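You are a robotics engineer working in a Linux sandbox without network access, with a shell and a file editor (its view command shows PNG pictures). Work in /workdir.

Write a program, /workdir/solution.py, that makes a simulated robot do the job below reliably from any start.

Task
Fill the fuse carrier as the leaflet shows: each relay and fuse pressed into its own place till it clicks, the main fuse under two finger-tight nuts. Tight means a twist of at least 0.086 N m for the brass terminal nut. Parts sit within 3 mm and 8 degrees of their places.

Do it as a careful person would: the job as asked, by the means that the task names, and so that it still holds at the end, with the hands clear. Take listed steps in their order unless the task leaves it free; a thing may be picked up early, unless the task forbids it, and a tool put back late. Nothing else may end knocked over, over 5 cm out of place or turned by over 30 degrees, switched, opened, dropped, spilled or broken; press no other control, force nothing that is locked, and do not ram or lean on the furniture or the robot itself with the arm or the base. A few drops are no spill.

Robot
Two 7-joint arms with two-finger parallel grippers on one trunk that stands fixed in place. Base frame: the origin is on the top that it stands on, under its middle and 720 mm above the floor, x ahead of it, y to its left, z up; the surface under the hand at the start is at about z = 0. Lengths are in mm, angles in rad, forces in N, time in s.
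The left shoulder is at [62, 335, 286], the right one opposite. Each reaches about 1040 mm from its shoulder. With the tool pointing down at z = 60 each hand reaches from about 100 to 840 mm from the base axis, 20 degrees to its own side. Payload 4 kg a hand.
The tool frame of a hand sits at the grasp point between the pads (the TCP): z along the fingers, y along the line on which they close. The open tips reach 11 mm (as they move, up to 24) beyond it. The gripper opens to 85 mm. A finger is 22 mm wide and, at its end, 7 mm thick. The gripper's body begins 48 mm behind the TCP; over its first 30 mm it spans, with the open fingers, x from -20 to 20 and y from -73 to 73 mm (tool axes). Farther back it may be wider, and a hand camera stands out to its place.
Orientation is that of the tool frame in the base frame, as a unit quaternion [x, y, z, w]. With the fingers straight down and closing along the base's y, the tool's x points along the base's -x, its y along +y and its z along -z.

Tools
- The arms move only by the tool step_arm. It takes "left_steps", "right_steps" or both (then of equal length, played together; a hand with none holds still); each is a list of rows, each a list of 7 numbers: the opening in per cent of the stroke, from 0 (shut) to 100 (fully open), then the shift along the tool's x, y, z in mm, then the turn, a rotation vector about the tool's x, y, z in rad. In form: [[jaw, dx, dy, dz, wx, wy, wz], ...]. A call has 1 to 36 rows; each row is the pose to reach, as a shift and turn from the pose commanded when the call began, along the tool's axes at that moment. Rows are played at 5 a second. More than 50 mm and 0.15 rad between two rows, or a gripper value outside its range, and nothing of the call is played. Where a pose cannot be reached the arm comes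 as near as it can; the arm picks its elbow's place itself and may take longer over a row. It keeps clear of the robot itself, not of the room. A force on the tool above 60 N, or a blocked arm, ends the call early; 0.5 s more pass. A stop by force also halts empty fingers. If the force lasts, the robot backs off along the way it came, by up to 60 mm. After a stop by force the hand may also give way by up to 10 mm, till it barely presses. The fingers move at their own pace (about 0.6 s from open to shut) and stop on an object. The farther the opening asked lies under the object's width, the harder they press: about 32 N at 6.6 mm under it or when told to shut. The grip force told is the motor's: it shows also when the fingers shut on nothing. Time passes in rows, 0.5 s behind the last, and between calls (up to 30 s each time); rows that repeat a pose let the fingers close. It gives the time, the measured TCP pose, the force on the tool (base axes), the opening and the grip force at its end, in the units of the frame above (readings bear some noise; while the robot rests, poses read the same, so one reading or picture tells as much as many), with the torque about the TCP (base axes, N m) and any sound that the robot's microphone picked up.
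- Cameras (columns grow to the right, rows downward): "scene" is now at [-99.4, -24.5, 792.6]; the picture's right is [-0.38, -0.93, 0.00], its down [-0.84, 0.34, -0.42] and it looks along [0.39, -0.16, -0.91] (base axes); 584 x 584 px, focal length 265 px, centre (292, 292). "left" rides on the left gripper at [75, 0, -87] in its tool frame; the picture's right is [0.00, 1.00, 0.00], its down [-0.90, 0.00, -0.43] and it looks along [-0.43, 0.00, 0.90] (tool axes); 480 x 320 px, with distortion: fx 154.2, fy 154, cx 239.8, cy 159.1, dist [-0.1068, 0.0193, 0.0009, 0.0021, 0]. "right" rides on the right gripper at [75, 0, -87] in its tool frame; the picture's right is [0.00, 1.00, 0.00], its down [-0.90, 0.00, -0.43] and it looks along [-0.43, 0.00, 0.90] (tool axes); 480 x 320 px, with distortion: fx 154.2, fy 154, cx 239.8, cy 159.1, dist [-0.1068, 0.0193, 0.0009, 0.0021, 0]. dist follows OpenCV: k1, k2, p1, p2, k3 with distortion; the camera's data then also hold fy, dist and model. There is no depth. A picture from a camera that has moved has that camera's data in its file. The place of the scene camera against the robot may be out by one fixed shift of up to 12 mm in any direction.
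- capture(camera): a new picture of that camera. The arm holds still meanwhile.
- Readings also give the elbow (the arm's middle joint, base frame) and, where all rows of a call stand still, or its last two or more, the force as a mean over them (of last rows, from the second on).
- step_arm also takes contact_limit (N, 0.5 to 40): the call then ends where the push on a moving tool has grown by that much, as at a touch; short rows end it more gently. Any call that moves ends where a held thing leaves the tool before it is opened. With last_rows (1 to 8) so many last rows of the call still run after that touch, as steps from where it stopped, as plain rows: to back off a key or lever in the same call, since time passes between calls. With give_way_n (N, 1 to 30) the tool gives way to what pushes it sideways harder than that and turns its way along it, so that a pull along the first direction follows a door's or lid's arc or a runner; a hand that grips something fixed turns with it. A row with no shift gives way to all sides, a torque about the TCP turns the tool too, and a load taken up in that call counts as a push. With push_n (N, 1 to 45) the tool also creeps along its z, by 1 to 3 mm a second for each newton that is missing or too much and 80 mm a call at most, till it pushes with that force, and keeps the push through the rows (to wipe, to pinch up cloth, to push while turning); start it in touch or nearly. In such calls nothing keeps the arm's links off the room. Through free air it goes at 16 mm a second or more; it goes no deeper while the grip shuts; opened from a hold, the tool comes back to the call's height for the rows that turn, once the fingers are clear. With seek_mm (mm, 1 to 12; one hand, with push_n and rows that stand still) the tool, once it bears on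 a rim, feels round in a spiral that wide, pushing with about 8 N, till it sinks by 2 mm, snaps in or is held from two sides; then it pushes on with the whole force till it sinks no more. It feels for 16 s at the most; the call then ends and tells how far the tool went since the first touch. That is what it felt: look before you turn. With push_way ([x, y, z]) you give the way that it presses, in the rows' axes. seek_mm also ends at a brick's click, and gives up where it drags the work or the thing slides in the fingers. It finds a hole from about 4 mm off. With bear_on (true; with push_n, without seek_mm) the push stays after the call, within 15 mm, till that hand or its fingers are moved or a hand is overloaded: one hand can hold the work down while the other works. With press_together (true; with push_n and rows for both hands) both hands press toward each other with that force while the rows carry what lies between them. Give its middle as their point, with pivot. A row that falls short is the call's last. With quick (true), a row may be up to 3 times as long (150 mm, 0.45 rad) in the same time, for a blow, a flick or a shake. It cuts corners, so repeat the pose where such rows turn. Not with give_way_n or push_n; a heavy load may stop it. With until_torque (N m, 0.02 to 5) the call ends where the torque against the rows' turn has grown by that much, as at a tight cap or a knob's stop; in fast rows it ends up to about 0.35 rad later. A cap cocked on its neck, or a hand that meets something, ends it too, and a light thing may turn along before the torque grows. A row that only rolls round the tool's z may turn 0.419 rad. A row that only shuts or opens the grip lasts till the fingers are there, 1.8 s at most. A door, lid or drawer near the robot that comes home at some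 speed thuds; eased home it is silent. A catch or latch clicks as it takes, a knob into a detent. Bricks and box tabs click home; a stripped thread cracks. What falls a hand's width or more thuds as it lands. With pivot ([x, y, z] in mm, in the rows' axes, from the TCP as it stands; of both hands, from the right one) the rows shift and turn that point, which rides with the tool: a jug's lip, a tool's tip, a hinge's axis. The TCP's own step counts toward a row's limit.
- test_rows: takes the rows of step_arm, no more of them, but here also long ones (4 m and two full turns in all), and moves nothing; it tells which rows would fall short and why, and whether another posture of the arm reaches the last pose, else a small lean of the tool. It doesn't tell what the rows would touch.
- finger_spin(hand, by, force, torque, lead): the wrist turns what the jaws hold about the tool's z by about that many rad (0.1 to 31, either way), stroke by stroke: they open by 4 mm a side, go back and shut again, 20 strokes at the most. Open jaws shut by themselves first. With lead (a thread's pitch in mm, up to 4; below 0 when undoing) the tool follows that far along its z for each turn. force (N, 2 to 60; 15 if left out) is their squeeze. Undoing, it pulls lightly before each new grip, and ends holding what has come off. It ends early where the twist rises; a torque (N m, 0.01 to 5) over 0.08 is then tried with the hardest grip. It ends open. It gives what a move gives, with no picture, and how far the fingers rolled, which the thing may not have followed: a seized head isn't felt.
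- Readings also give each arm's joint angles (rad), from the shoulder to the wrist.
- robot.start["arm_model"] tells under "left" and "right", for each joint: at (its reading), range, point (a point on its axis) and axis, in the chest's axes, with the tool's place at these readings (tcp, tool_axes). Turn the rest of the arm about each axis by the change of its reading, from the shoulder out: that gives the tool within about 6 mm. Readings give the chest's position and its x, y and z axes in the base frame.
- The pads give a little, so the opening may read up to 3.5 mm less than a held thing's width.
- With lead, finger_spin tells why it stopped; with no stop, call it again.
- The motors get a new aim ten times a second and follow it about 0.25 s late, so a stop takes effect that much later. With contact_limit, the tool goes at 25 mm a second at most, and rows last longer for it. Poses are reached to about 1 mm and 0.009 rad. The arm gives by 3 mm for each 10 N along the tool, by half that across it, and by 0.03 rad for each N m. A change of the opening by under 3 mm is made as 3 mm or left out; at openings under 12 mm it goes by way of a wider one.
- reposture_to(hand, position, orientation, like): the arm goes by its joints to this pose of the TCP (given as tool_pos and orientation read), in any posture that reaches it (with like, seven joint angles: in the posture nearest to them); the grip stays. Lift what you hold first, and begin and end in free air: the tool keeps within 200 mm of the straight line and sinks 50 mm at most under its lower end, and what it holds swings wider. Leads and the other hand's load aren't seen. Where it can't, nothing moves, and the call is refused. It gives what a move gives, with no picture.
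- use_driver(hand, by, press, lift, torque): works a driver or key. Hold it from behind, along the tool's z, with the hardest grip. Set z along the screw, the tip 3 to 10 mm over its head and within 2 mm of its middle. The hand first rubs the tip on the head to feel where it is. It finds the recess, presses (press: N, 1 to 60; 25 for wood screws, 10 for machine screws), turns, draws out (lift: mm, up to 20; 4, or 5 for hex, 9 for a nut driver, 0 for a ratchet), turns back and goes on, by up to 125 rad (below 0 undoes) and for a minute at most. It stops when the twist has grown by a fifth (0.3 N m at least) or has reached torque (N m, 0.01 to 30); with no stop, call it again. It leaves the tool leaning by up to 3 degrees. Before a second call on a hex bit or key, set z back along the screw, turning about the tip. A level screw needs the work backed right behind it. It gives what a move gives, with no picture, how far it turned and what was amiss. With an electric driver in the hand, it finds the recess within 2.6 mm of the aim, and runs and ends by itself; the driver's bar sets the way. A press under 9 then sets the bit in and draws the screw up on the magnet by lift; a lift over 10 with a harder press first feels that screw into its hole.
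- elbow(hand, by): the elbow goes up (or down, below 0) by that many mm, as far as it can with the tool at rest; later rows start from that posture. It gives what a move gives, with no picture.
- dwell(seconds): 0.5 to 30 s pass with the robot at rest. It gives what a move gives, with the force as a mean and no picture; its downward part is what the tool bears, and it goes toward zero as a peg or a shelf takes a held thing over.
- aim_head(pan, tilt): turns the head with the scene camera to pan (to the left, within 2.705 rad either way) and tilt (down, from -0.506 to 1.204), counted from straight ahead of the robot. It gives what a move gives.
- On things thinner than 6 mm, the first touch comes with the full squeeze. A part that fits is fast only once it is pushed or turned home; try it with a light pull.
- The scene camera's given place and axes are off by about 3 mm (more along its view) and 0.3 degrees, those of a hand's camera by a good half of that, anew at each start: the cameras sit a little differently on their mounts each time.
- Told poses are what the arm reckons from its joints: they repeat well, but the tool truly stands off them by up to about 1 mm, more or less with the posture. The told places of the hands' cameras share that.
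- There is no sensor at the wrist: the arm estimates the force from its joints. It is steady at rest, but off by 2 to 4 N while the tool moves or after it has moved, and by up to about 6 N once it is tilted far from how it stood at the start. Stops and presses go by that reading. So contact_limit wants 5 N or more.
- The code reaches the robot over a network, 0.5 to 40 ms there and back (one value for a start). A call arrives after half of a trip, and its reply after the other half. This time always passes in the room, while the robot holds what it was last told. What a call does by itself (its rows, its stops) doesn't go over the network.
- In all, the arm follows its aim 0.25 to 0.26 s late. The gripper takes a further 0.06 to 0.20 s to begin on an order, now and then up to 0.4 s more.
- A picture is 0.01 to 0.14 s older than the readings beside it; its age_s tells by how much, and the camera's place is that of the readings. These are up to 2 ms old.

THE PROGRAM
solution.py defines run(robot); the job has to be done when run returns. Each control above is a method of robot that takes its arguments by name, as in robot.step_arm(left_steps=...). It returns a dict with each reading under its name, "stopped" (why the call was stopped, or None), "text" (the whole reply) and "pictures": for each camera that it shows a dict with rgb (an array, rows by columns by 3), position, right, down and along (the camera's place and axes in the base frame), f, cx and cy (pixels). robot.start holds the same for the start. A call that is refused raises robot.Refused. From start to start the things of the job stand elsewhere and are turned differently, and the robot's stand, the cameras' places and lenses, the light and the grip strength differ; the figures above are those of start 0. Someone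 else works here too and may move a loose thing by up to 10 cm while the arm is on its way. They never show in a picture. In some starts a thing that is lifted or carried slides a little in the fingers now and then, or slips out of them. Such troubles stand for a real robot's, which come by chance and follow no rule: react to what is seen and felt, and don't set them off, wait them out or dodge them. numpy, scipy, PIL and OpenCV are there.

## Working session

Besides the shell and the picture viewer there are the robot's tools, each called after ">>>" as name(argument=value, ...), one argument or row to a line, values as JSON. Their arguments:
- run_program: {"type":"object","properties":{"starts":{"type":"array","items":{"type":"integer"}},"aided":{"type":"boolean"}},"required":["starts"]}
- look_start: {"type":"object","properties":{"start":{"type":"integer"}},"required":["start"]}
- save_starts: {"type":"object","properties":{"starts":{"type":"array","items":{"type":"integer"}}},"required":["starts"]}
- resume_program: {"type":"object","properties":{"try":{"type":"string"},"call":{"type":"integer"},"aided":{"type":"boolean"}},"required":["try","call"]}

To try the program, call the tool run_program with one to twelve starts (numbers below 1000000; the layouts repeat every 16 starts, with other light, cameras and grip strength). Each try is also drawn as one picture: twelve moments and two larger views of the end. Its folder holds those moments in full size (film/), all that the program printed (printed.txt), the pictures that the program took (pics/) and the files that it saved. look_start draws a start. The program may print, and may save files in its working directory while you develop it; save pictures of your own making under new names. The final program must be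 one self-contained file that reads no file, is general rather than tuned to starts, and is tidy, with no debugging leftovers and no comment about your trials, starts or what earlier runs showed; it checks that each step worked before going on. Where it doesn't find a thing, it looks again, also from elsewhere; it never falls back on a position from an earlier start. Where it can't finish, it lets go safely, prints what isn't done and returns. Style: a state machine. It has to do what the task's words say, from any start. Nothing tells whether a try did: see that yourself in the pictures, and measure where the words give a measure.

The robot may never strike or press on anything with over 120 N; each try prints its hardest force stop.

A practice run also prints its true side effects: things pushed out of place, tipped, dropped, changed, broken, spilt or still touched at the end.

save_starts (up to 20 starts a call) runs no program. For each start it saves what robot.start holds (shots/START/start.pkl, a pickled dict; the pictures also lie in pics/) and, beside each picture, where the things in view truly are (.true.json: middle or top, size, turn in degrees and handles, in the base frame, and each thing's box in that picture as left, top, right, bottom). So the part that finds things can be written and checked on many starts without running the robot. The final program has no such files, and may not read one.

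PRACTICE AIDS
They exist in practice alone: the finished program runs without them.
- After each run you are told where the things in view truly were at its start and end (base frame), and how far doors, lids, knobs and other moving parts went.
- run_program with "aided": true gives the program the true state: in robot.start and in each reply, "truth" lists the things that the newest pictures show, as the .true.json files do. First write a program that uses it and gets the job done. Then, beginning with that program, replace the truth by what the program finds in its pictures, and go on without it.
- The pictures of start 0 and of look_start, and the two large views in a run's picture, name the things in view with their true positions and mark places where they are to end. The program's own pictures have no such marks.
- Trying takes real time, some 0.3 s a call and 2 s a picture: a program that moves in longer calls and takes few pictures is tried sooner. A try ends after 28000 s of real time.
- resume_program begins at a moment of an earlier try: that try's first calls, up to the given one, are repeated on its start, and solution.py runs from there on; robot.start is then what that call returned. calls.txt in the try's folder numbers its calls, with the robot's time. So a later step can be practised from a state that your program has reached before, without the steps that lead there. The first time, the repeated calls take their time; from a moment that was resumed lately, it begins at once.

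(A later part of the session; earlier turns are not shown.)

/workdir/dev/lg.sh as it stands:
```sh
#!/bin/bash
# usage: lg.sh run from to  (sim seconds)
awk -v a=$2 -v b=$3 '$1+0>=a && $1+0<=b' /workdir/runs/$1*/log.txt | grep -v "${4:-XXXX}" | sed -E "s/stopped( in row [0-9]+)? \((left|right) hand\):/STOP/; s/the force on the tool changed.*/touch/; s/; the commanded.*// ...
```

```bash
cd /workdir && cat dev/v8.py dev/rec.py && W=170 dev/lg.sh 018_start25 600 675 | grep 'look\|STATE\|TROUB'
```

```text
# v8.py RUN n n n ... : crops of the held part (or the step's thing) in those looks
exec(open('/workdir/dev/rec.py').read())
import sys
ims=[]; N=int(__import__('os').environ.get('N',80)); K=int(__import__('os').environ.get('K',3))
for arg in sys.argv[1:]:
    if '_' in arg: L=looks(arg); run=arg; continue
    r=L[int(arg)]; rig,v=view_of(r); th=next((a.load for a in rig.arms if a.load),None) or thing_of(r['thing'])
    c=v.project(th.middle).round().astype(int)-N//2
    im=patch(v.rgb,c,np.array((N,N))); im=cv2.resize(255*(im/255)**0.7,None,fx=K,fy=K,interpolation=cv2.INTER_CUBIC).clip(0,255).astype(np.uint8)
    for p in apply(th.frame,th.kind.solids[0].corners()): cv2.circle(im,tuple(((v.project(p)+0.5-c)*K).astype(int)),2,(255,0,255),-1)
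    cv2.putText(im,'%s %s %s %s'%(run[9:],arg,r['state'][:6],r['hand'][0]),(2,12),0,.42,(255,255,0),1,cv2.LINE_AA); ims.append(im)
save('a',grid(ims,int(__import__('os').environ.get('C',5))))
# rebuilds recorded looks
exec(open('/workdir/dev/ld.py').read())
KINDS={k.name:k for k in (MAIN,NUT,RELAY,CARTRIDGE,BLADE)}
def looks(run):
    f=open(glob.glob('/workdir/runs/%s*/looks.pkl'%run)[0],'rb'); out=[]
    while True:
        try: out.append(pickle.load(f))
        except EOFError: return out
def thing_of(p):
    if not p: return None
    t=Thing(KINDS[p[0]],p[1],p[2].copy(),p[3]); t.blur,t.examined=p[4:6]; return t
def pic_of(rec): return {**rec['picture'],'rgb':cv2.imdecode(rec['picture']['rgb'],-1)}
def rig_at(rec,mounts=None):
    rig=Rig(FR(rec['readings'])); room=rig.room
    room.bench,room.carrier,room.leaflet,room.rack,loose,fitted=rec['room']
    room.loose=[thing_of(p) for p in loose]; room.fitted={s:Thing(*LEAFLET[s][:2],room.place(s)) for s in fitted}
    for i,(a,(m,tc,load,grip)) in enumerate(zip(rig.arms,rec['arms'])): a.mount_error,a.top_colour,a.load,a.grip=m if mounts is None else mounts[i],tc,thing_of(load),grip
    return rig
def view_of(rec,mounts=None):
    rig=rig_at(rec,mounts); return rig,rig.view(pic_of(rec),rig.arms[HANDS.index(rec['hand'])])
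def near_truth(rec,p): return min(rec['truth'],key=lambda t:np.linalg.norm(np.array(t['centre'])-p)) if rec['truth'] else None
def recalibrated(L):
    mounts=[]; fits=[]
    for k in (0,3):
        views=[view_of(r,[np.eye(4)]*2)[1] for r in L[k:k+3]]; c=L[k]['room'][1]
        s=[openings_in(v,c,30) for v in views]
        c,m=fit_carrier(views,s,c,(20,20,0.7,0.002,0.002,0.1),(2,2,3,0.005,0.005,0.005)); mounts.append(m); fits.append((c,views,s))
    return mounts,fits
 606.1 #323 look 32 right
 606.1 #324 look 33 left
 615.2 #330 look 34 left
 615.2 #331 look 35 right
 615.2 STATE carry step 3 left cpu 33
 615.2 STATE line_up step 3 left cpu 33
 621.8 #335 look 36 left
 621.8 STATE carry step 3 left cpu 34
 621.8 STATE line_up step 3 left cpu 34
 630.6 #339 look 37 left
 630.6 STATE carry step 3 left cpu 34
 630.6 STATE hand_over step 3 left cpu 34
 641.4 #344 look 38 left
 641.4 #345 look 39 right
 647.1 TROUBLE the fingers touch something 7 mm short of the part
 647.1 STATE recover step 3 left cpu 35
 648.6 STATE carry step 3 left cpu 35
 648.6 STATE park step 3 left cpu 35
 664.3 STATE inspect step 3 cpu 35
 667.9 #357 look 40 left
 670.3 #359 look 41 left
 670.3 STATE find black relay for (40, 76) step 3 cpu 36
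```

```bash
cd /workdir && N=90 K=3 C=5 python3 dev/v8.py 018_start25 30 31 32 33 34 35 36 37 40 41
```

```text
(no output)
```

View /workdir/tmp/a.png

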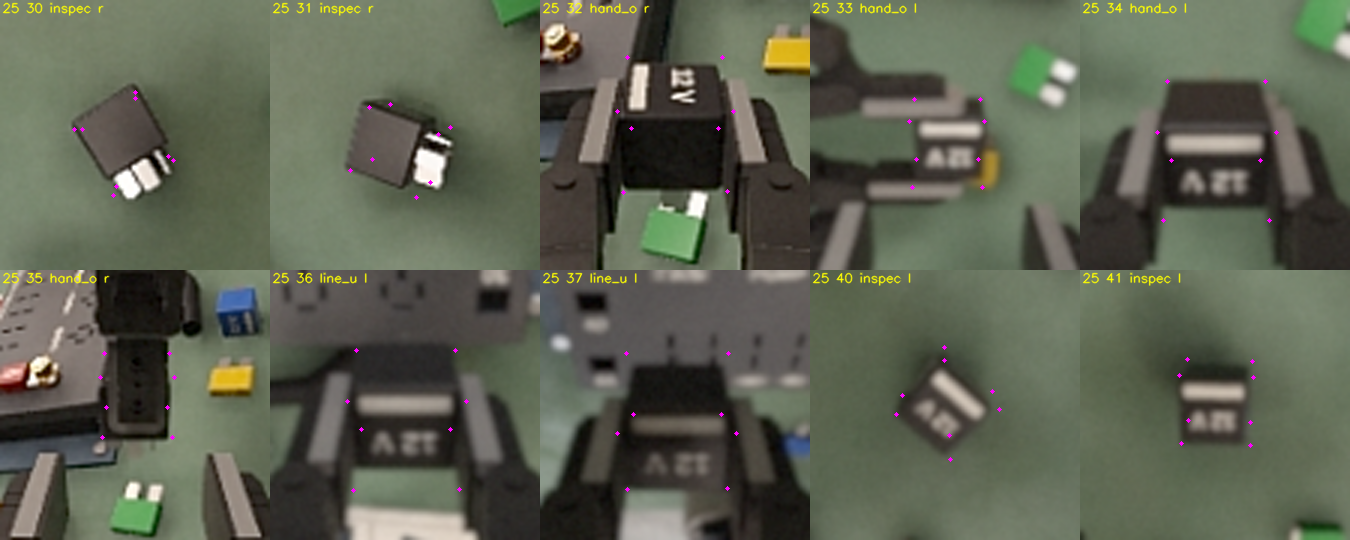

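```bash
cd /workdir && W=210 dev/lg.sh 018_start40 1365 1475 'STATE\|look' | head -60
```

```text
1368.4 #722 R l 0 [278.1 -188.7 113.7] gap 85.1 F [-1.9 1.3 0.9] j7 0.19
1369.6 #723 s l 3 [278. -188.6 113.9] gap 85.1 F [-1.8 1.3 1. ] j7 0.19
1372.0 #725 s l 9 [278.2 -188.6 113.3] gap 85.1 F [-0.5 -0.2 0.1] j7 0.79
1372.0 examine yellow blade fuse [277.9 -188.2 22.5] -> yellow blade fuse m0.86 at [277.8 -187.1 22.8] z[-0.02, 0.0, 1.0] | err [-0.2 0.9 -0.2] yaw 90.0 tilt 2
1374.8 #727 R l 0 [291.8 -197.9 133.9] gap 85.1 F [-1.1 1.5 0.6] j7 0.51
1376.1 #728 R l 0 [277.1 -187.2 113.7] gap 85.1 F [0.1 0.1 0.5] j7 0.29
1377.5 #729 s l 2 [277.2 -187.3 113.7] gap 43.5 F [0. 0.1 0.5] j7 0.30
1381.0 #730 s l 13 cl8 [277.2 -187.1 43.6] gap 43.5 F [-0.5 0.5 0.7] j7 0.28
1382.5 #731 s l 3 [277. -187.1 43.8] gap 29.1 F [-0.4 0.7 0.8] j7 0.28
1384.3 #732 s l 4 [275.9 -178.2 61.7] gap 28.8 F [0.3 -0.3 -1.8] j7 0.28 stops so far: 1 STOP the arm was blocked
1384.3 grasp w 29.2 tip [-0. -0.1 -2.8] z [-0.0, -0.0, -1.0] y [-1.0, -0.0, 0.0] False
1384.3 grasp w 28.8 tip [-0. -0.1 -2.8] z [-0.0, -0.0, -1.0] y [-1.0, -0.0, 0.0] False
1387.0 #733 R r 0 [240.6 -501.3 262.2] gap 85.1 F [-1.4 0.2 1.7] j7 1.13 stops so far: 1
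1388.7 #734 R r 0 [384.1 -480. 345.1] gap 85.1 F [-0.3 0.7 1.3] j7 1.11 stops so far: 1
1389.9 #735 R l 0 [262.7 -160.6 86.1] gap 0.0 F [-0.6 -0.4 3.4] j7 0.30 stops so far: 1 STOP the held thing left the tool
1389.9 TROUBLE the yellow blade fuse has left the fingers
1391.9 #736 R l 0 [271.2 -103. 206. ] gap 0.0 F [-0.7 -0.1 -0.2] j7 0.65 stops so far: 1
1393.7 #737 s l 3 [271.2 -103.1 205.8] gap 85.1 F [-0.6 -0.1 0. ] j7 0.65 stops so far: 1
1393.7 + new yellow blade fuse m0.87 at [276.7 -188.1 22.5] z[0.0, 0.0, 1.0] | err [-0.3 -0.1 -1.5] yaw 90.0 tilt 4
1400.4 #739 R l 0 [276.9 -187.8 113.5] gap 85.1 F [-0.5 1.5 -0.3] j7 0.28 stops so far: 1
1401.5 #740 s l 3 [277. -187.7 114. ] gap 85.1 F [-0.6 1.5 -0.3] j7 0.28 stops so far: 1
1403.9 #742 s l 9 [276.7 -188.5 113.2] gap 85.1 F [0.6 0.3 0.3] j7 0.88 stops so far: 1
1403.9 examine yellow blade fuse [276.7 -188.1 22.5] -> yellow blade fuse m0.88 at [277.1 -186.8 22.8] z[-0.02, 0.0, 1.0] | err [0.1 1.2 -1.2] yaw 90.0 tilt 4
1407.9 #744 R l 0 [223.2 -190.7 124.5] gap 85.1 F [-0.4 -0.3 -0.6] j7 0.57 stops so far: 1
1409.3 #745 R l 0 [277.4 -187.1 113.4] gap 85.1 F [0. 0. -0.2] j7 0.42 stops so far: 1
1410.7 #746 s l 2 [277.2 -187.1 113.3] gap 43.2 F [-0.1 -0.1 -0.1] j7 0.42 stops so far: 1
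1414.2 #747 s l 13 cl8 [276.7 -186.5 43.6] gap 43.2 F [0.4 0.3 1.5] j7 0.42 stops so far: 1
1415.5 #748 s l 3 [276.4 -186.6 44.1] gap 29.4 F [0.2 0.6 1.6] j7 0.42 stops so far: 1
1417.4 #749 s l 4 [280.6 -194.8 129.8] gap 0.0 F [-0.5 0.3 -2.4] j7 0.42 stops so far: 1 STOP the held thing left the tool
1417.4 TROUBLE the yellow blade fuse has left the fingers
1419.4 #750 R l 0 [299.2 -145.3 206.4] gap 0.0 F [-2.1 -0.2 0.1] j7 0.80 stops so far: 1
1421.1 #751 s l 3 [299.1 -145.5 205.7] gap 85.1 F [-1.9 -0.3 -0.2] j7 0.80 stops so far: 1
1421.1 + new yellow blade fuse m0.46 at [275.6 -187.7 35.1] z[-0.0, 0.0, -1.0] | err [-1.4 0.3 10.1] yaw 90.0 tilt 4 WRONG
1424.4 #753 R l 0 [275.7 -187.7 114.3] gap 85.1 F [-1.3 1.8 1. ] j7 1.58 stops so far: 1
1425.5 #754 s l 3 [275.7 -187.7 114.6] gap 85.1 F [-1.2 1.7 1. ] j7 1.58 stops so far: 1
1428.0 #756 s l 9 [275.9 -187.6 114. ] gap 85.1 F [-0.4 1.2 0.4] j7 2.20 stops so far: 1
1428.0 examine yellow blade fuse [275.6 -187.7 35.1] -> yellow blade fuse m0.85 at [277.5 -188.2 23.6] z[-0.1, 0.02, 0.99] | err [0.5 -0.2 -1.4] yaw 90.0 tilt 4
1431.4 #758 R l 0 [258.8 -189.9 121.9] gap 85.1 F [0.8 0.8 -0.3] j7 2.57 stops so far: 1
1432.9 #759 R l 0 [275.5 -187.4 114.5] gap 85.1 F [-0.3 -1.8 -0.1] j7 2.83 stops so far: 1
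1434.2 #760 s l 2 [275.9 -187.8 114.5] gap 43.2 F [-0.4 -1.3 -0.3] j7 2.83 stops so far: 1
1437.7 #761 s l 13 cl8 [275.6 -188. 44.4] gap 43.2 F [-0.6 -0.3 0.3] j7 2.77 stops so far: 1
1439.2 #762 s l 3 [274.8 -188.1 44.6] gap 29.1 F [-3. -0.1 0.5] j7 2.76 stops so far: 1
1440.7 #763 s l 4 [277.4 -193.1 123.6] gap 0.0 F [0.1 0.3 1.1] j7 2.81 stops so far: 1 STOP the held thing left the tool
1440.7 TROUBLE the yellow blade fuse has left the fingers
1442.9 #764 R l 0 [498.9 55.2 153.1] gap 0.0 F [-0.4 0.1 0.2] j7 2.70 stops so far: 1
1446.2 #765 R r 0 [328.3 -231.7 205.2] gap 85.1 F [-1.4 -0.3 1.2] j7 2.03 stops so far: 1
1447.3 #766 s r 3 [328.6 -231.9 205.3] gap 85.1 F [-1.5 -0.2 1. ] j7 2.02 stops so far: 1
1451.2 #768 R r 0 [129. 44.9 126.3] gap 85.1 F [-0.6 0.1 1.6] j7 1.88 stops so far: 1
1452.4 #769 s r 3 [129.1 44.9 126.7] gap 85.1 F [-0.8 0. 1.5] j7 1.88 stops so far: 1
1455.8 #771 R r 0 [449.4 -438.4 374.9] gap 85.1 F [-0.6 0.6 1.6] j7 1.83 stops so far: 1
1456.7 #772 R r 0 [445.2 -460.7 373.5] gap 85.1 F [-1.5 -0.2 1.7] j7 1.85 stops so far: 1
1458.9 #773 R l 0 [308.4 -227.2 121.2] gap 0.0 F [0. -0.1 1.1] j7 2.37 stops so far: 1
1460.8 #774 s l 3 [308.5 -227.1 121.1] gap 85.1 F [0.1 -0.1 1.2] j7 2.37 stops so far: 1
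1460.8 + new yellow blade fuse m0.88 at [275.3 -188.9 22.5] z[0.0, 0.0, 1.0] | err [-0.7 -0.9 -2.5] yaw 90.0 tilt 5
1463.9 #776 R l 0 [269.9 -263.6 122.6] gap 85.1 F [-0.6 0.2 1. ] j7 2.69 stops so far: 1
1465.4 #777 R l 0 [275.6 -188.9 113.7] gap 85.1 F [-1.3 -1.2 -0.4] j7 2.95 stops so far: 1
1466.5 #778 s l 3 [275.4 -189.2 113.6] gap 85.1 F [-1.3 -1.2 -0.5] j7 2.95 stops so far: 1
1469.0 #780 s l 9 [275.7 -189. 113.9] gap 85.1 F [-0.1 1.1 -0.8] j7 2.33 stops so far: 1
1469.0 examine yellow blade fuse [275.3 -188.9 22.5] -> yellow blade fuse m0.86 at [276.9 -188. 23.9] z[-0.12, 0.0, 0.99] | err [0.9 -0. -1.1] yaw 90.0 tilt 5
1472.7 #782 R l 0 [317.8 -193.6 126.4] gap 85.1 F [-1.5 -0.3 -0.3] j7 2.51 stops so far: 1
```

```bash
cd /workdir && W=170 dev/lg.sh 018_start40 1365 2420 | grep 'look [0-9]' | awk '{printf "%s:%s ", $1, $4}' | cut -c1-1500; sed -n 1,189p src/15_shapes.py
```

```text
1369.6:109 1372.0:110 1393.7:111 1401.5:112 1403.9:113 1421.1:114 1425.5:115 1428.0:116 1447.3:117 1452.4:118 1460.8:119 1466.5:120 1469.0:121 1487.5:122 1491.2:123 1495.6:124 1502.6:125 1515.2:126 1520.0:127 1533.4:128 1549.4:129 1551.8:130 1579.3:131 1596.5:132 1599.0:133 1614.7:134 1618.9:135 1621.3:136 1646.0:137 1656.0:138 1660.7:139 1666.2:140 1682.8:141 1687.5:142 1692.0:143 1710.3:144 1712.7:145 1739.6:146 1758.3:147 1760.8:148 1789.3:149 1807.2:150 1809.6:151 1826.2:152 1831.8:153 1834.2:154 1863.4:155 1881.8:156 1884.3:157 1914.0:158 1916.4:159 1935.8:160 1938.2:161 1989.5:162 1992.0:163 2016.3:164 2016.3:165 2025.3:166 2025.3:167 2032.2:168 2056.2:169 2058.6:170 2084.0:171 2084.0:172 2093.2:173 2093.2:174 2102.3:175 2117.5:176 2132.5:177 2134.9:178 2150.8:179 2154.0:180 2156.4:181 2172.9:182 2178.8:183 2181.2:184 2202.3:185 2206.9:186 2209.3:187 2226.0:188 2232.4:189 2234.8:190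 2255.0:191 2262.3:192 2264.7:193 2284.9:194 2290.7:195 2293.1:196 2311.0:197 2313.5:198 2339.2:199 2341.7:200 2364.3:201 2366.7:202 2391.7:203 2398.0:204 2400.5:205 2418.7:206 
# ---------------------------------------------------------------- shapes

class Solid:
    """A box, or with a radius a cylinder about its frame's z."""

    def __init__(self, frame, half, radius=0.0, material=None):
        self.frame, self.half, self.radius, self.material = frame, np.array(half, float), radius, material

    def placed(self, frame):
        return Solid(frame @ self.frame, self.half, self.radius, self.material)

    def corners(self, margin=0.0):
        if self.radius:
            angles = np.arange(12) * math.pi / 6
            ring = (self.radius + margin) * np.c_[np.cos(angles), np.sin(angles)]
        else:
            ring = (self.half[:2] + margin) * [(-1, -1), (1, -1), (1, 1), (-1, 1)]
        height = self.half[2] + margin
        return apply(self.frame, np.c_[np.vstack([ring, ring]), np.repeat([-height, height], len(ring))])


def block(x, y, half_x, half_y, low, high, material=None):
    return Solid(pose((x, y, (low + high) / 2)), (half_x, half_y, (high - low) / 2), 0, material)


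def disc(x, y, radius, low, high, material=None):
    return Solid(pose((x, y, (low + high) / 2)), (0, 0, (high - low) / 2), radius, material)


def rod(start, end, radius):
    span = np.subtract(end, start)
    return Solid(pose(start + span / 2, turn_onto(Z, span)), (0, 0, np.linalg.norm(span) / 2), radius)


def placed(solids, frame):
    return [solid.placed(frame) for solid in solids]


class Bulk:
    """Many solids, for distance queries."""

    def __init__(self, solids):
        self.solids = solids
        frames = np.array([solid.frame for solid in solids]).reshape(-1, 4, 4)
        self.axes = frames[:, :3, :3].transpose(1, 2, 0).astype(np.float32)
        self.origins = np.einsum("bi,bij->jb", frames[:, :3, 3], frames[:, :3, :3]).astype(np.float32)
        self.halves = np.array([solid.half for solid in solids], np.float32).reshape(-1, 3).T
        self.radii = np.array([solid.radius for solid in solids], np.float32)

    def distances(self, points, which=slice(None)):
        """A table of the distances from points to solids."""
        points, axes = np.reshape(points, (-1, 3)).astype(np.float32), self.axes[:, :, which]
        local = (points @ axes.reshape(3, -1)).reshape(len(points), 3, axes.shape[2])
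        out = np.maximum(np.abs(local - self.origins[:, which]) - self.halves[:, which], 0) ** 2
        return np.sqrt(np.maximum(np.sqrt(out[:, 0] + out[:, 1]) - self.radii[which], 0) ** 2 + out[:, 2])

    def distance(self, points):
        """Each point's distance from the nearest solid; zero inside one."""
        return self.distances(points).min(axis=1, initial=1e4).reshape(np.shape(points)[:-1])

    def near(self, point, reach):
        return Bulk([solid for solid, far in zip(self.solids, self.distances(point)[0]) if far < reach])


class Kind:
    """A sort of part. Its frame sits in the middle of its outer box, turned as in the carrier."""

    def __init__(self, name, solids, marks, rests, seat, entry, symmetry):
        self.name, self.solids = name, solids
        self.marks = marks          # flat patches on it: holes and print
        self.rests = rests          # the directions that may point up when it lies; the likeliest comes first
        self.seat = seat            # height of its middle over the carrier's top when it is home
        self.entry = entry          # how far it sinks from the rim of its place
        self.symmetry = symmetry    # how many turns about z fit the place
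        self.corners = np.vstack([solid.corners() for solid in solids])
        core = np.vstack([solid.corners() for solid in solids if solid.material != "metal"])
        self.low, self.high = core.min(axis=0), core.max(axis=0)


MAIN = Kind("main fuse",
            [block(0, 0, 12.7, 9.5, -6.5, 6.5, "body")]
            + [block(x, 0, 10.8, 8, -3.3, -1.8, "metal") for x in (-23.5, 23.5)],
            [disc(x, 0, 4.6, -3.3, -1.8, "hole") for x in (-25.4, 25.4)], (Z, Y), 8.6, 16.2, 2)
NUT = Kind("nut", [disc(0, 0, 7.1, -3.5, 5.5, "body"), disc(0, 0, 8.5, -5.5, -3.5, "body")],
           [disc(0, 0, 3.8, z - 0.01, z + 0.01, "hole") for z in (-5.5, 5.5)], (Z, X), 12.6, 5.5, 4)
RELAY = Kind("relay",
             [block(0, 0, 14, 14, -7.5, 18.5, "body"), block(8, 0, 0.4, 3.15, -18.5, -7.5, "metal")]
             + [block(x, y, 3.15, 0.4, -18.5, -7.5, "metal") for x, y in ((0, 8.4), (0, -8.4), (-8.4, 0))],
             [block(-8.8, 0, 2.5, 11.3, 18.49, 18.51, "print")], (-Y, X, Z, -Z), 7.5, 11.0, 1)
CARTRIDGE = Kind("cartridge fuse", [block(0, 0, 6, 7, -13.5, 11.3, "body"), block(0, 0, 6, 7, 11.3, 13.5, "cap")],
                 [], (X, Y, Z, -Z), -1.0, 14.5, 2)
BLADE = Kind("blade fuse",
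             [block(0, 0, 14.6, 4.5, -4.5, 17.1, "body")]
             + [block(x, 0, 4, 0.4, -17.1, -4.5, "metal") for x in (-8, 8)], [], (-Y, X, Z, -Z), 4.5, 12.6, 2)

# The leaflet's steps in their order: kind, colour and place (x ahead, y to the left) on the carrier.
LEAFLET = (
    [(MAIN, "red", 0, -107.5), (NUT, "brass", -25.4, -107.5), (NUT, "brass", 25.4, -107.5)]
    + [(RELAY, colour, 40, 76 - 45 * i) for i, colour in enumerate(("black", "grey", "black", "blue"))]
    + [(CARTRIDGE, colour, 45 - 45 * i, 119) for i, colour in enumerate(("pink", "green", "yellow"))]
    + [(BLADE, colour, -35, 81 - 23 * i)
       for i, colour in enumerate(("green", "yellow", "red", "orange", "yellow", "blue", "green"))])

# The carrier's frame lies in the middle of its top. Openings are x, y and their half sizes.
CARRIER_HEIGHT = 42.0
OPENINGS = np.array(
    [(x, y, 7, 8) for kind, _, x, y in LEAFLET if kind is CARTRIDGE]
    + [(x + dx, y + dy, hx, hy) for kind, _, x, y in LEAFLET if kind is RELAY
       for dx, dy, hx, hy in ((0, 8.4, 4.4, 1.7), (0, -8.4, 4.4, 1.7), (8, 0, 1.7, 4.4), (-8.4, 0, 4.4, 1.7))]
    + [(x + dx, y, 5.3, 1.7) for kind, _, x, y in LEAFLET if kind is BLADE for dx in (-8, 8)])
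HOUSING = block(0, 0, 68.5, 135, -36, 0)
STUDS = [disc(x, y, radius, 0, high) for kind, _, x, y in LEAFLET if kind is NUT
         for radius, high in ((9, 5), (4, 21.5))]
CABLE = np.array([(64, 50, -12), (88, 44, -14), (108, 22, -20), (118, 0, -24), (120, -42, -24)], float)
CARRIER = ([HOUSING, block(0, 0, 71.5, 157, -42, -36)]
           + [disc(x, y, 6, -36, -31) for x in (-58, 58) for y in (-147, 147)]
           + [rod(a - 3 * unit(b - a), b + 3 * unit(b - a), 9) for a, b in zip(CABLE, CABLE[1:])])

# The rack's frame lies in the middle of its top, the leaflet's in the middle of its foot.
RACK = block(0, 0, 56.5, 83, -18, 0)
RACK_HEIGHT = 18.0
SHEET_SLOPE = pose(rotation=turn(-0.94 * Y))
SHEET = block(160, 0, 172, 224, -6, 6).placed(SHEET_SLOPE)
LEAFLET_STAND = [SHEET, block(120, 0, 75, 224, 0, 60), block(160, 0, 35, 224, 60, 170)]

# The robot's own post and mast, in the base frame.
POST = [disc(0, 0, 49, 0, 40), block(-16, 0, 95, 24, 40, 106), rod((-30, 0, 100), (-140, 0, 740), 40),
        block(-150, 0, 70, 100, 740, 850)]

CAMERA_MOUNT = pose((75, 0, -87.2), Rotation.from_matrix(
    np.array([Y, (-0.9026, 0, -0.4305), (-0.4305, 0, 0.9026)]).T).as_matrix())
FULL_GAP = 85.0
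PAD_HALF = 11.0


def tip_reach(gap):
    """How far the finger tips stand beyond the TCP at an opening."""
    return math.sqrt(57.5 ** 2 - (gap / 2 - 5.7) ** 2) - 33


@functools.lru_cache(maxsize=None)
def hand_solids(gap):
    """The gripper and its camera in the tool frame; the fingers come first."""
    tip, half = tip_reach(gap), gap / 2
    finger = [(11, half, half + 7.5, tip - 5, tip), (11, half, half + 12.5, tip - 31, tip - 5),
              (14, half, half + 22, tip - 38, tip - 31), (20, half, half + 35, tip - 48, tip - 38),
              (20, min(half, 10), min(half + 50, 66 + 0.11 * gap), -48, tip - 48)]
    return ([block(0, side * (inner + outer) / 2, x, (outer - inner) / 2, low, high)
             for x, inner, outer, low, high in finger for side in (-1, 1)]
            + [block(0, 0, 20, 66 + 0.1 * gap, -85, -48), block(0, 0, 22, 45, -100, -85), block(0, 0, 41, 45, -145, -100),
               block(-41, 0, 14, 19, -119, -81), block(55, 0, 15, 8, -125, -100), block(86, 0, 18, 14, -114, -80)])


@functools.lru_cache(maxsize=None)
def hand_bulk(gap):
    return Bulk(hand_solids(gap))


@functools.lru_cache(maxsize=None)
def hand_skin(gap):
    """Points on the hand's skin, closest on the fingers, with the extra room that each of them wants.

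    They are sorted into cells, for which the middles and reaches are given as well.
    """
    points = []
    for solid in hand_solids(gap):
        step = 3.7 if solid.frame[2, 3] > tip_reach(gap) - 31 else 11
        axes = [np.linspace(-half, half, math.ceil(2 * half / step) + 1) for half in solid.half]
        grid = np.stack(np.meshgrid(*axes), axis=-1).reshape(-1, 3)
        points.append(apply(solid.frame, grid[(np.abs(grid) == solid.half).any(axis=1)]))
    points = np.vstack(points)
    extra = np.clip(0.15 * (tip_reach(gap) - points[:, 2] - 35), 0, 12)
    size = np.where(extra > 0, 50, 13)[:, None]
    middles, cell = np.unique((np.floor(points / size) + 0.5) * size, axis=0, return_inverse=True)
    cell = cell.ravel()
    reaches = ndimage.maximum(np.linalg.norm(points - middles[cell], axis=1) + extra, cell, range(len(middles)))
    return points, extra, cell, middles, reaches


def hand_clearance(tool, gap, bulk, enough=3.5):
    """How much room the hand has in a pose, up to what is enough."""
    points, extra, cell, middles, reaches = hand_skin(round(gap))
    close = bulk.distances(apply(tool, middles)) < reaches[:, None] + enough
    rows = close.any(axis=1)[cell]
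    if not rows.any():
        return enough
    return min(enough, (bulk.distances(apply(tool, points[rows]), close.any(axis=0)).min(axis=1) - extra[rows]).min())
```

```bash
cd /workdir && N=110 K=3 C=4 python3 dev/v8.py 018_start40 109 110 112 113 120 121 204 205; ls runs/018_start40 runs/018_start40/film | head -30
```

```text
runs/018_start40:
calls.txt
film
film.png
log.txt
looks.pkl
pics
printed.txt
solution.py

runs/018_start40/film:
00_0s.png
01_64s.png
02_137s.png
03_219s.png
04_342s.png
05_526s.png
06_809s.png
07_1001s.png
08_1235s.png
09_1519s.png
10_1971s.png
11_2422s.png
```

View /workdir/tmp/a.png

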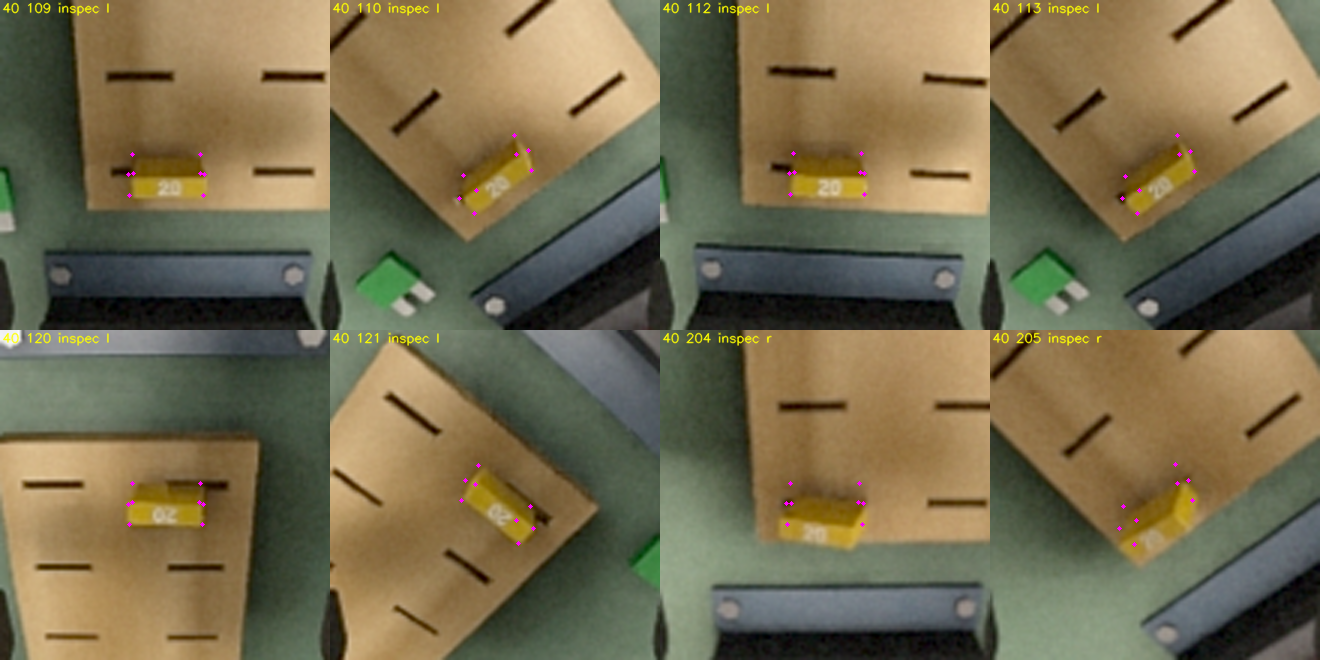

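```bash
cd /workdir && W=200 dev/lg.sh 018_start28 130 200 'look' | head -48 | tail -36; echo ...; W=200 dev/lg.sh 018_start28 200 330 'look' | grep -A3 -B3 TROUB | tail -24
```

```text
 140.5 #60 R r 0 [171.8 -729.7 276.7] gap 85.2 F [1. -0.5 1.7] j7 0.00
 145.2 #61 R l 0 [221.5 -328.9 171.5] gap 13.2 F [2.5 1.4 -1.8] j7 0.02
 146.3 #62 s l 3 [221.7 -328.8 171.4] gap 13.2 F [2.5 1.3 -1.9] j7 0.02
 146.3 grip moved [0. 0. 0.] turned [0. -0. 0.] brass nut m0.99 at [221.7 -331. 148.4] z[-0.0, 0.0, 1.0] | err [-0.3 -1. -0.6] yaw -179.0 tilt 1 x[0.0, -1.0, 0.0]
 146.3 carrier [2] [221.8 -222.9 42. ] yaw -0.11 mount [0. 0. 0.] [0. 0. 0.] []
 147.7 #64 s l 4 [196.6 -328.2 97.1] gap 13.2 F [-0.8 0.8 1.3] j7 -0.06
 147.7 STATE set_on_stud step 1 left cpu 25
 149.8 #65 s l 8 cl6 [197.4 -329.2 85.8] gap 13.2 F [1.3 -0.5 5.5] j7 -0.07
 151.1 #66 s l 3 [196.1 -328.1 83.2] gap 21.9 F [-0.5 1. 0.2] j7 -0.07
 152.2 #67 s l 3 [196.4 -328.6 108.4] gap 21.9 F [1.2 0.5 -1.3] j7 -0.06
 153.6 #68 s l 4 [222.1 -328.8 171.8] gap 21.9 F [-0.3 0.1 0.4] j7 0.03
 153.6 STATE tighten step 1 cpu 25
 156.2 #69 R l 0 [260.1 -340.1 239.7] gap 21.9 F [0. 1. -0.8] j7 -0.59
 159.0 #70 R l 0 [190.2 -331.2 163.7] gap 21.9 F [1.8 0.4 0.2] j7 -1.35
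 160.1 #71 s l 3 [190.3 -331.2 163.7] gap 21.9 F [1.8 0.5 0. ] j7 -1.34
 160.1 carrier [29] [222.1 -223. 41.8] yaw -0.05 mount [0. 0. 0.] [0. 0. 0.] []
 161.3 #73 s l 3 [190.4 -330.4 100.9] gap 21.9 F [-1.8 -0.1 0.1] j7 -1.34
 163.0 #74 s l 5 cl10 [191.1 -327.8 87.9] gap 21.9 F [-0.9 -0.1 0. ] j7 -0.88
 165.7 #75 s l 9 [189.7 -330.7 87.6] gap 12.9 F [-1. 1.4 1.2] j7 -1.23
 166.7 #76 s l 2 [190.8 -327. 87.3] gap 12.9 F [-3. 1.5 0.3] j7 -0.87
 169.7 #77 s l 9 [190.3 -330.5 87.6] gap 12.9 F [-0.7 0.5 1.6] j7 -1.23
 170.6 #78 s l 2 [191. -327.2 87.4] gap 12.9 F [-2.2 0. 1.8] j7 -0.88
 173.5 #79 s l 9 [190. -330.5 86.9] gap 13.2 F [-0.9 -2.5 -0.9] j7 -1.23
 174.4 #80 s l 2 [190.8 -327. 86.9] gap 13.2 F [-2.6 2.7 1.5] j7 -0.87
 177.6 #81 s l 9 [189.7 -330.7 87.4] gap 12.9 F [0.4 -1.9 -0.5] j7 -1.23
 178.5 #82 s l 2 [190.8 -327.1 87.2] gap 12.9 F [-3.5 -1.4 0.7] j7 -0.88
 181.2 #83 s l 9 [189.9 -330.8 86.4] gap 12.9 F [-0.2 -0.7 -0.7] j7 -1.23
 182.2 #84 s l 2 [190.9 -327.2 86.4] gap 12.9 F [-0.8 -1.5 0.2] j7 -0.87
 185.9 #85 s l 9 [190.8 -330.8 86. ] gap 13.2 F [0.1 1.4 -0.7] j7 -1.24
 186.9 #86 s l 2 [191.4 -327.4 85.9] gap 12.9 F [0. 1.1 -1.1] j7 -0.87
 189.8 #87 s l 9 [189.5 -330.9 87.5] gap 12.9 F [-1.1 -1.5 0. ] j7 -1.23
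 190.8 #88 s l 2 [190.4 -326.7 87.5] gap 12.9 F [-2.7 1.6 0.1] j7 -0.88
 194.4 #89 s l 9 [190.1 -330.7 86.7] gap 12.9 F [0. 2.4 2.4] j7 -1.24
 195.3 #90 s l 2 [191. -327.1 86.5] gap 12.9 F [-1.2 1.5 2.9] j7 -0.87
 198.6 #91 s l 9 [190.3 -330.7 86.1] gap 13.2 F [1.1 -3.4 -0.6] j7 -1.24
 199.6 #92 s l 2 [191.3 -327.3 86. ] gap 13.2 F [1.1 -1.3 0.2] j7 -0.87
...
 312.0 #148 s l 2 [191.2 -327.3 79.7] gap 14.7 F [-1.1 0.2 1.1] j7 -0.89
 314.7 #149 s l 9 [189. -330.8 80.5] gap 14.1 F [-3.7 -1.6 0.7] j7 -1.24
 316.5 #150 s l 2 [182.3 -321.8 77.3] gap 0.0 F [-1.9 0.9 0.4] j7 -0.88 STOP the held thing left the tool
 316.5 TROUBLE the stroke was stopped: STOP the held thing left the tool
 316.5 STATE recover step 1 cpu 25
 317.8 #151 s l 2 [182.4 -321.8 78.4] gap 8.1 F [-1. -0.2 -1.1] j7 -0.88
 319.4 #152 s l 5 [189.4 -331.1 101.3] gap 8.1 F [-0.1 0.2 -3. ] j7 -1.35
```

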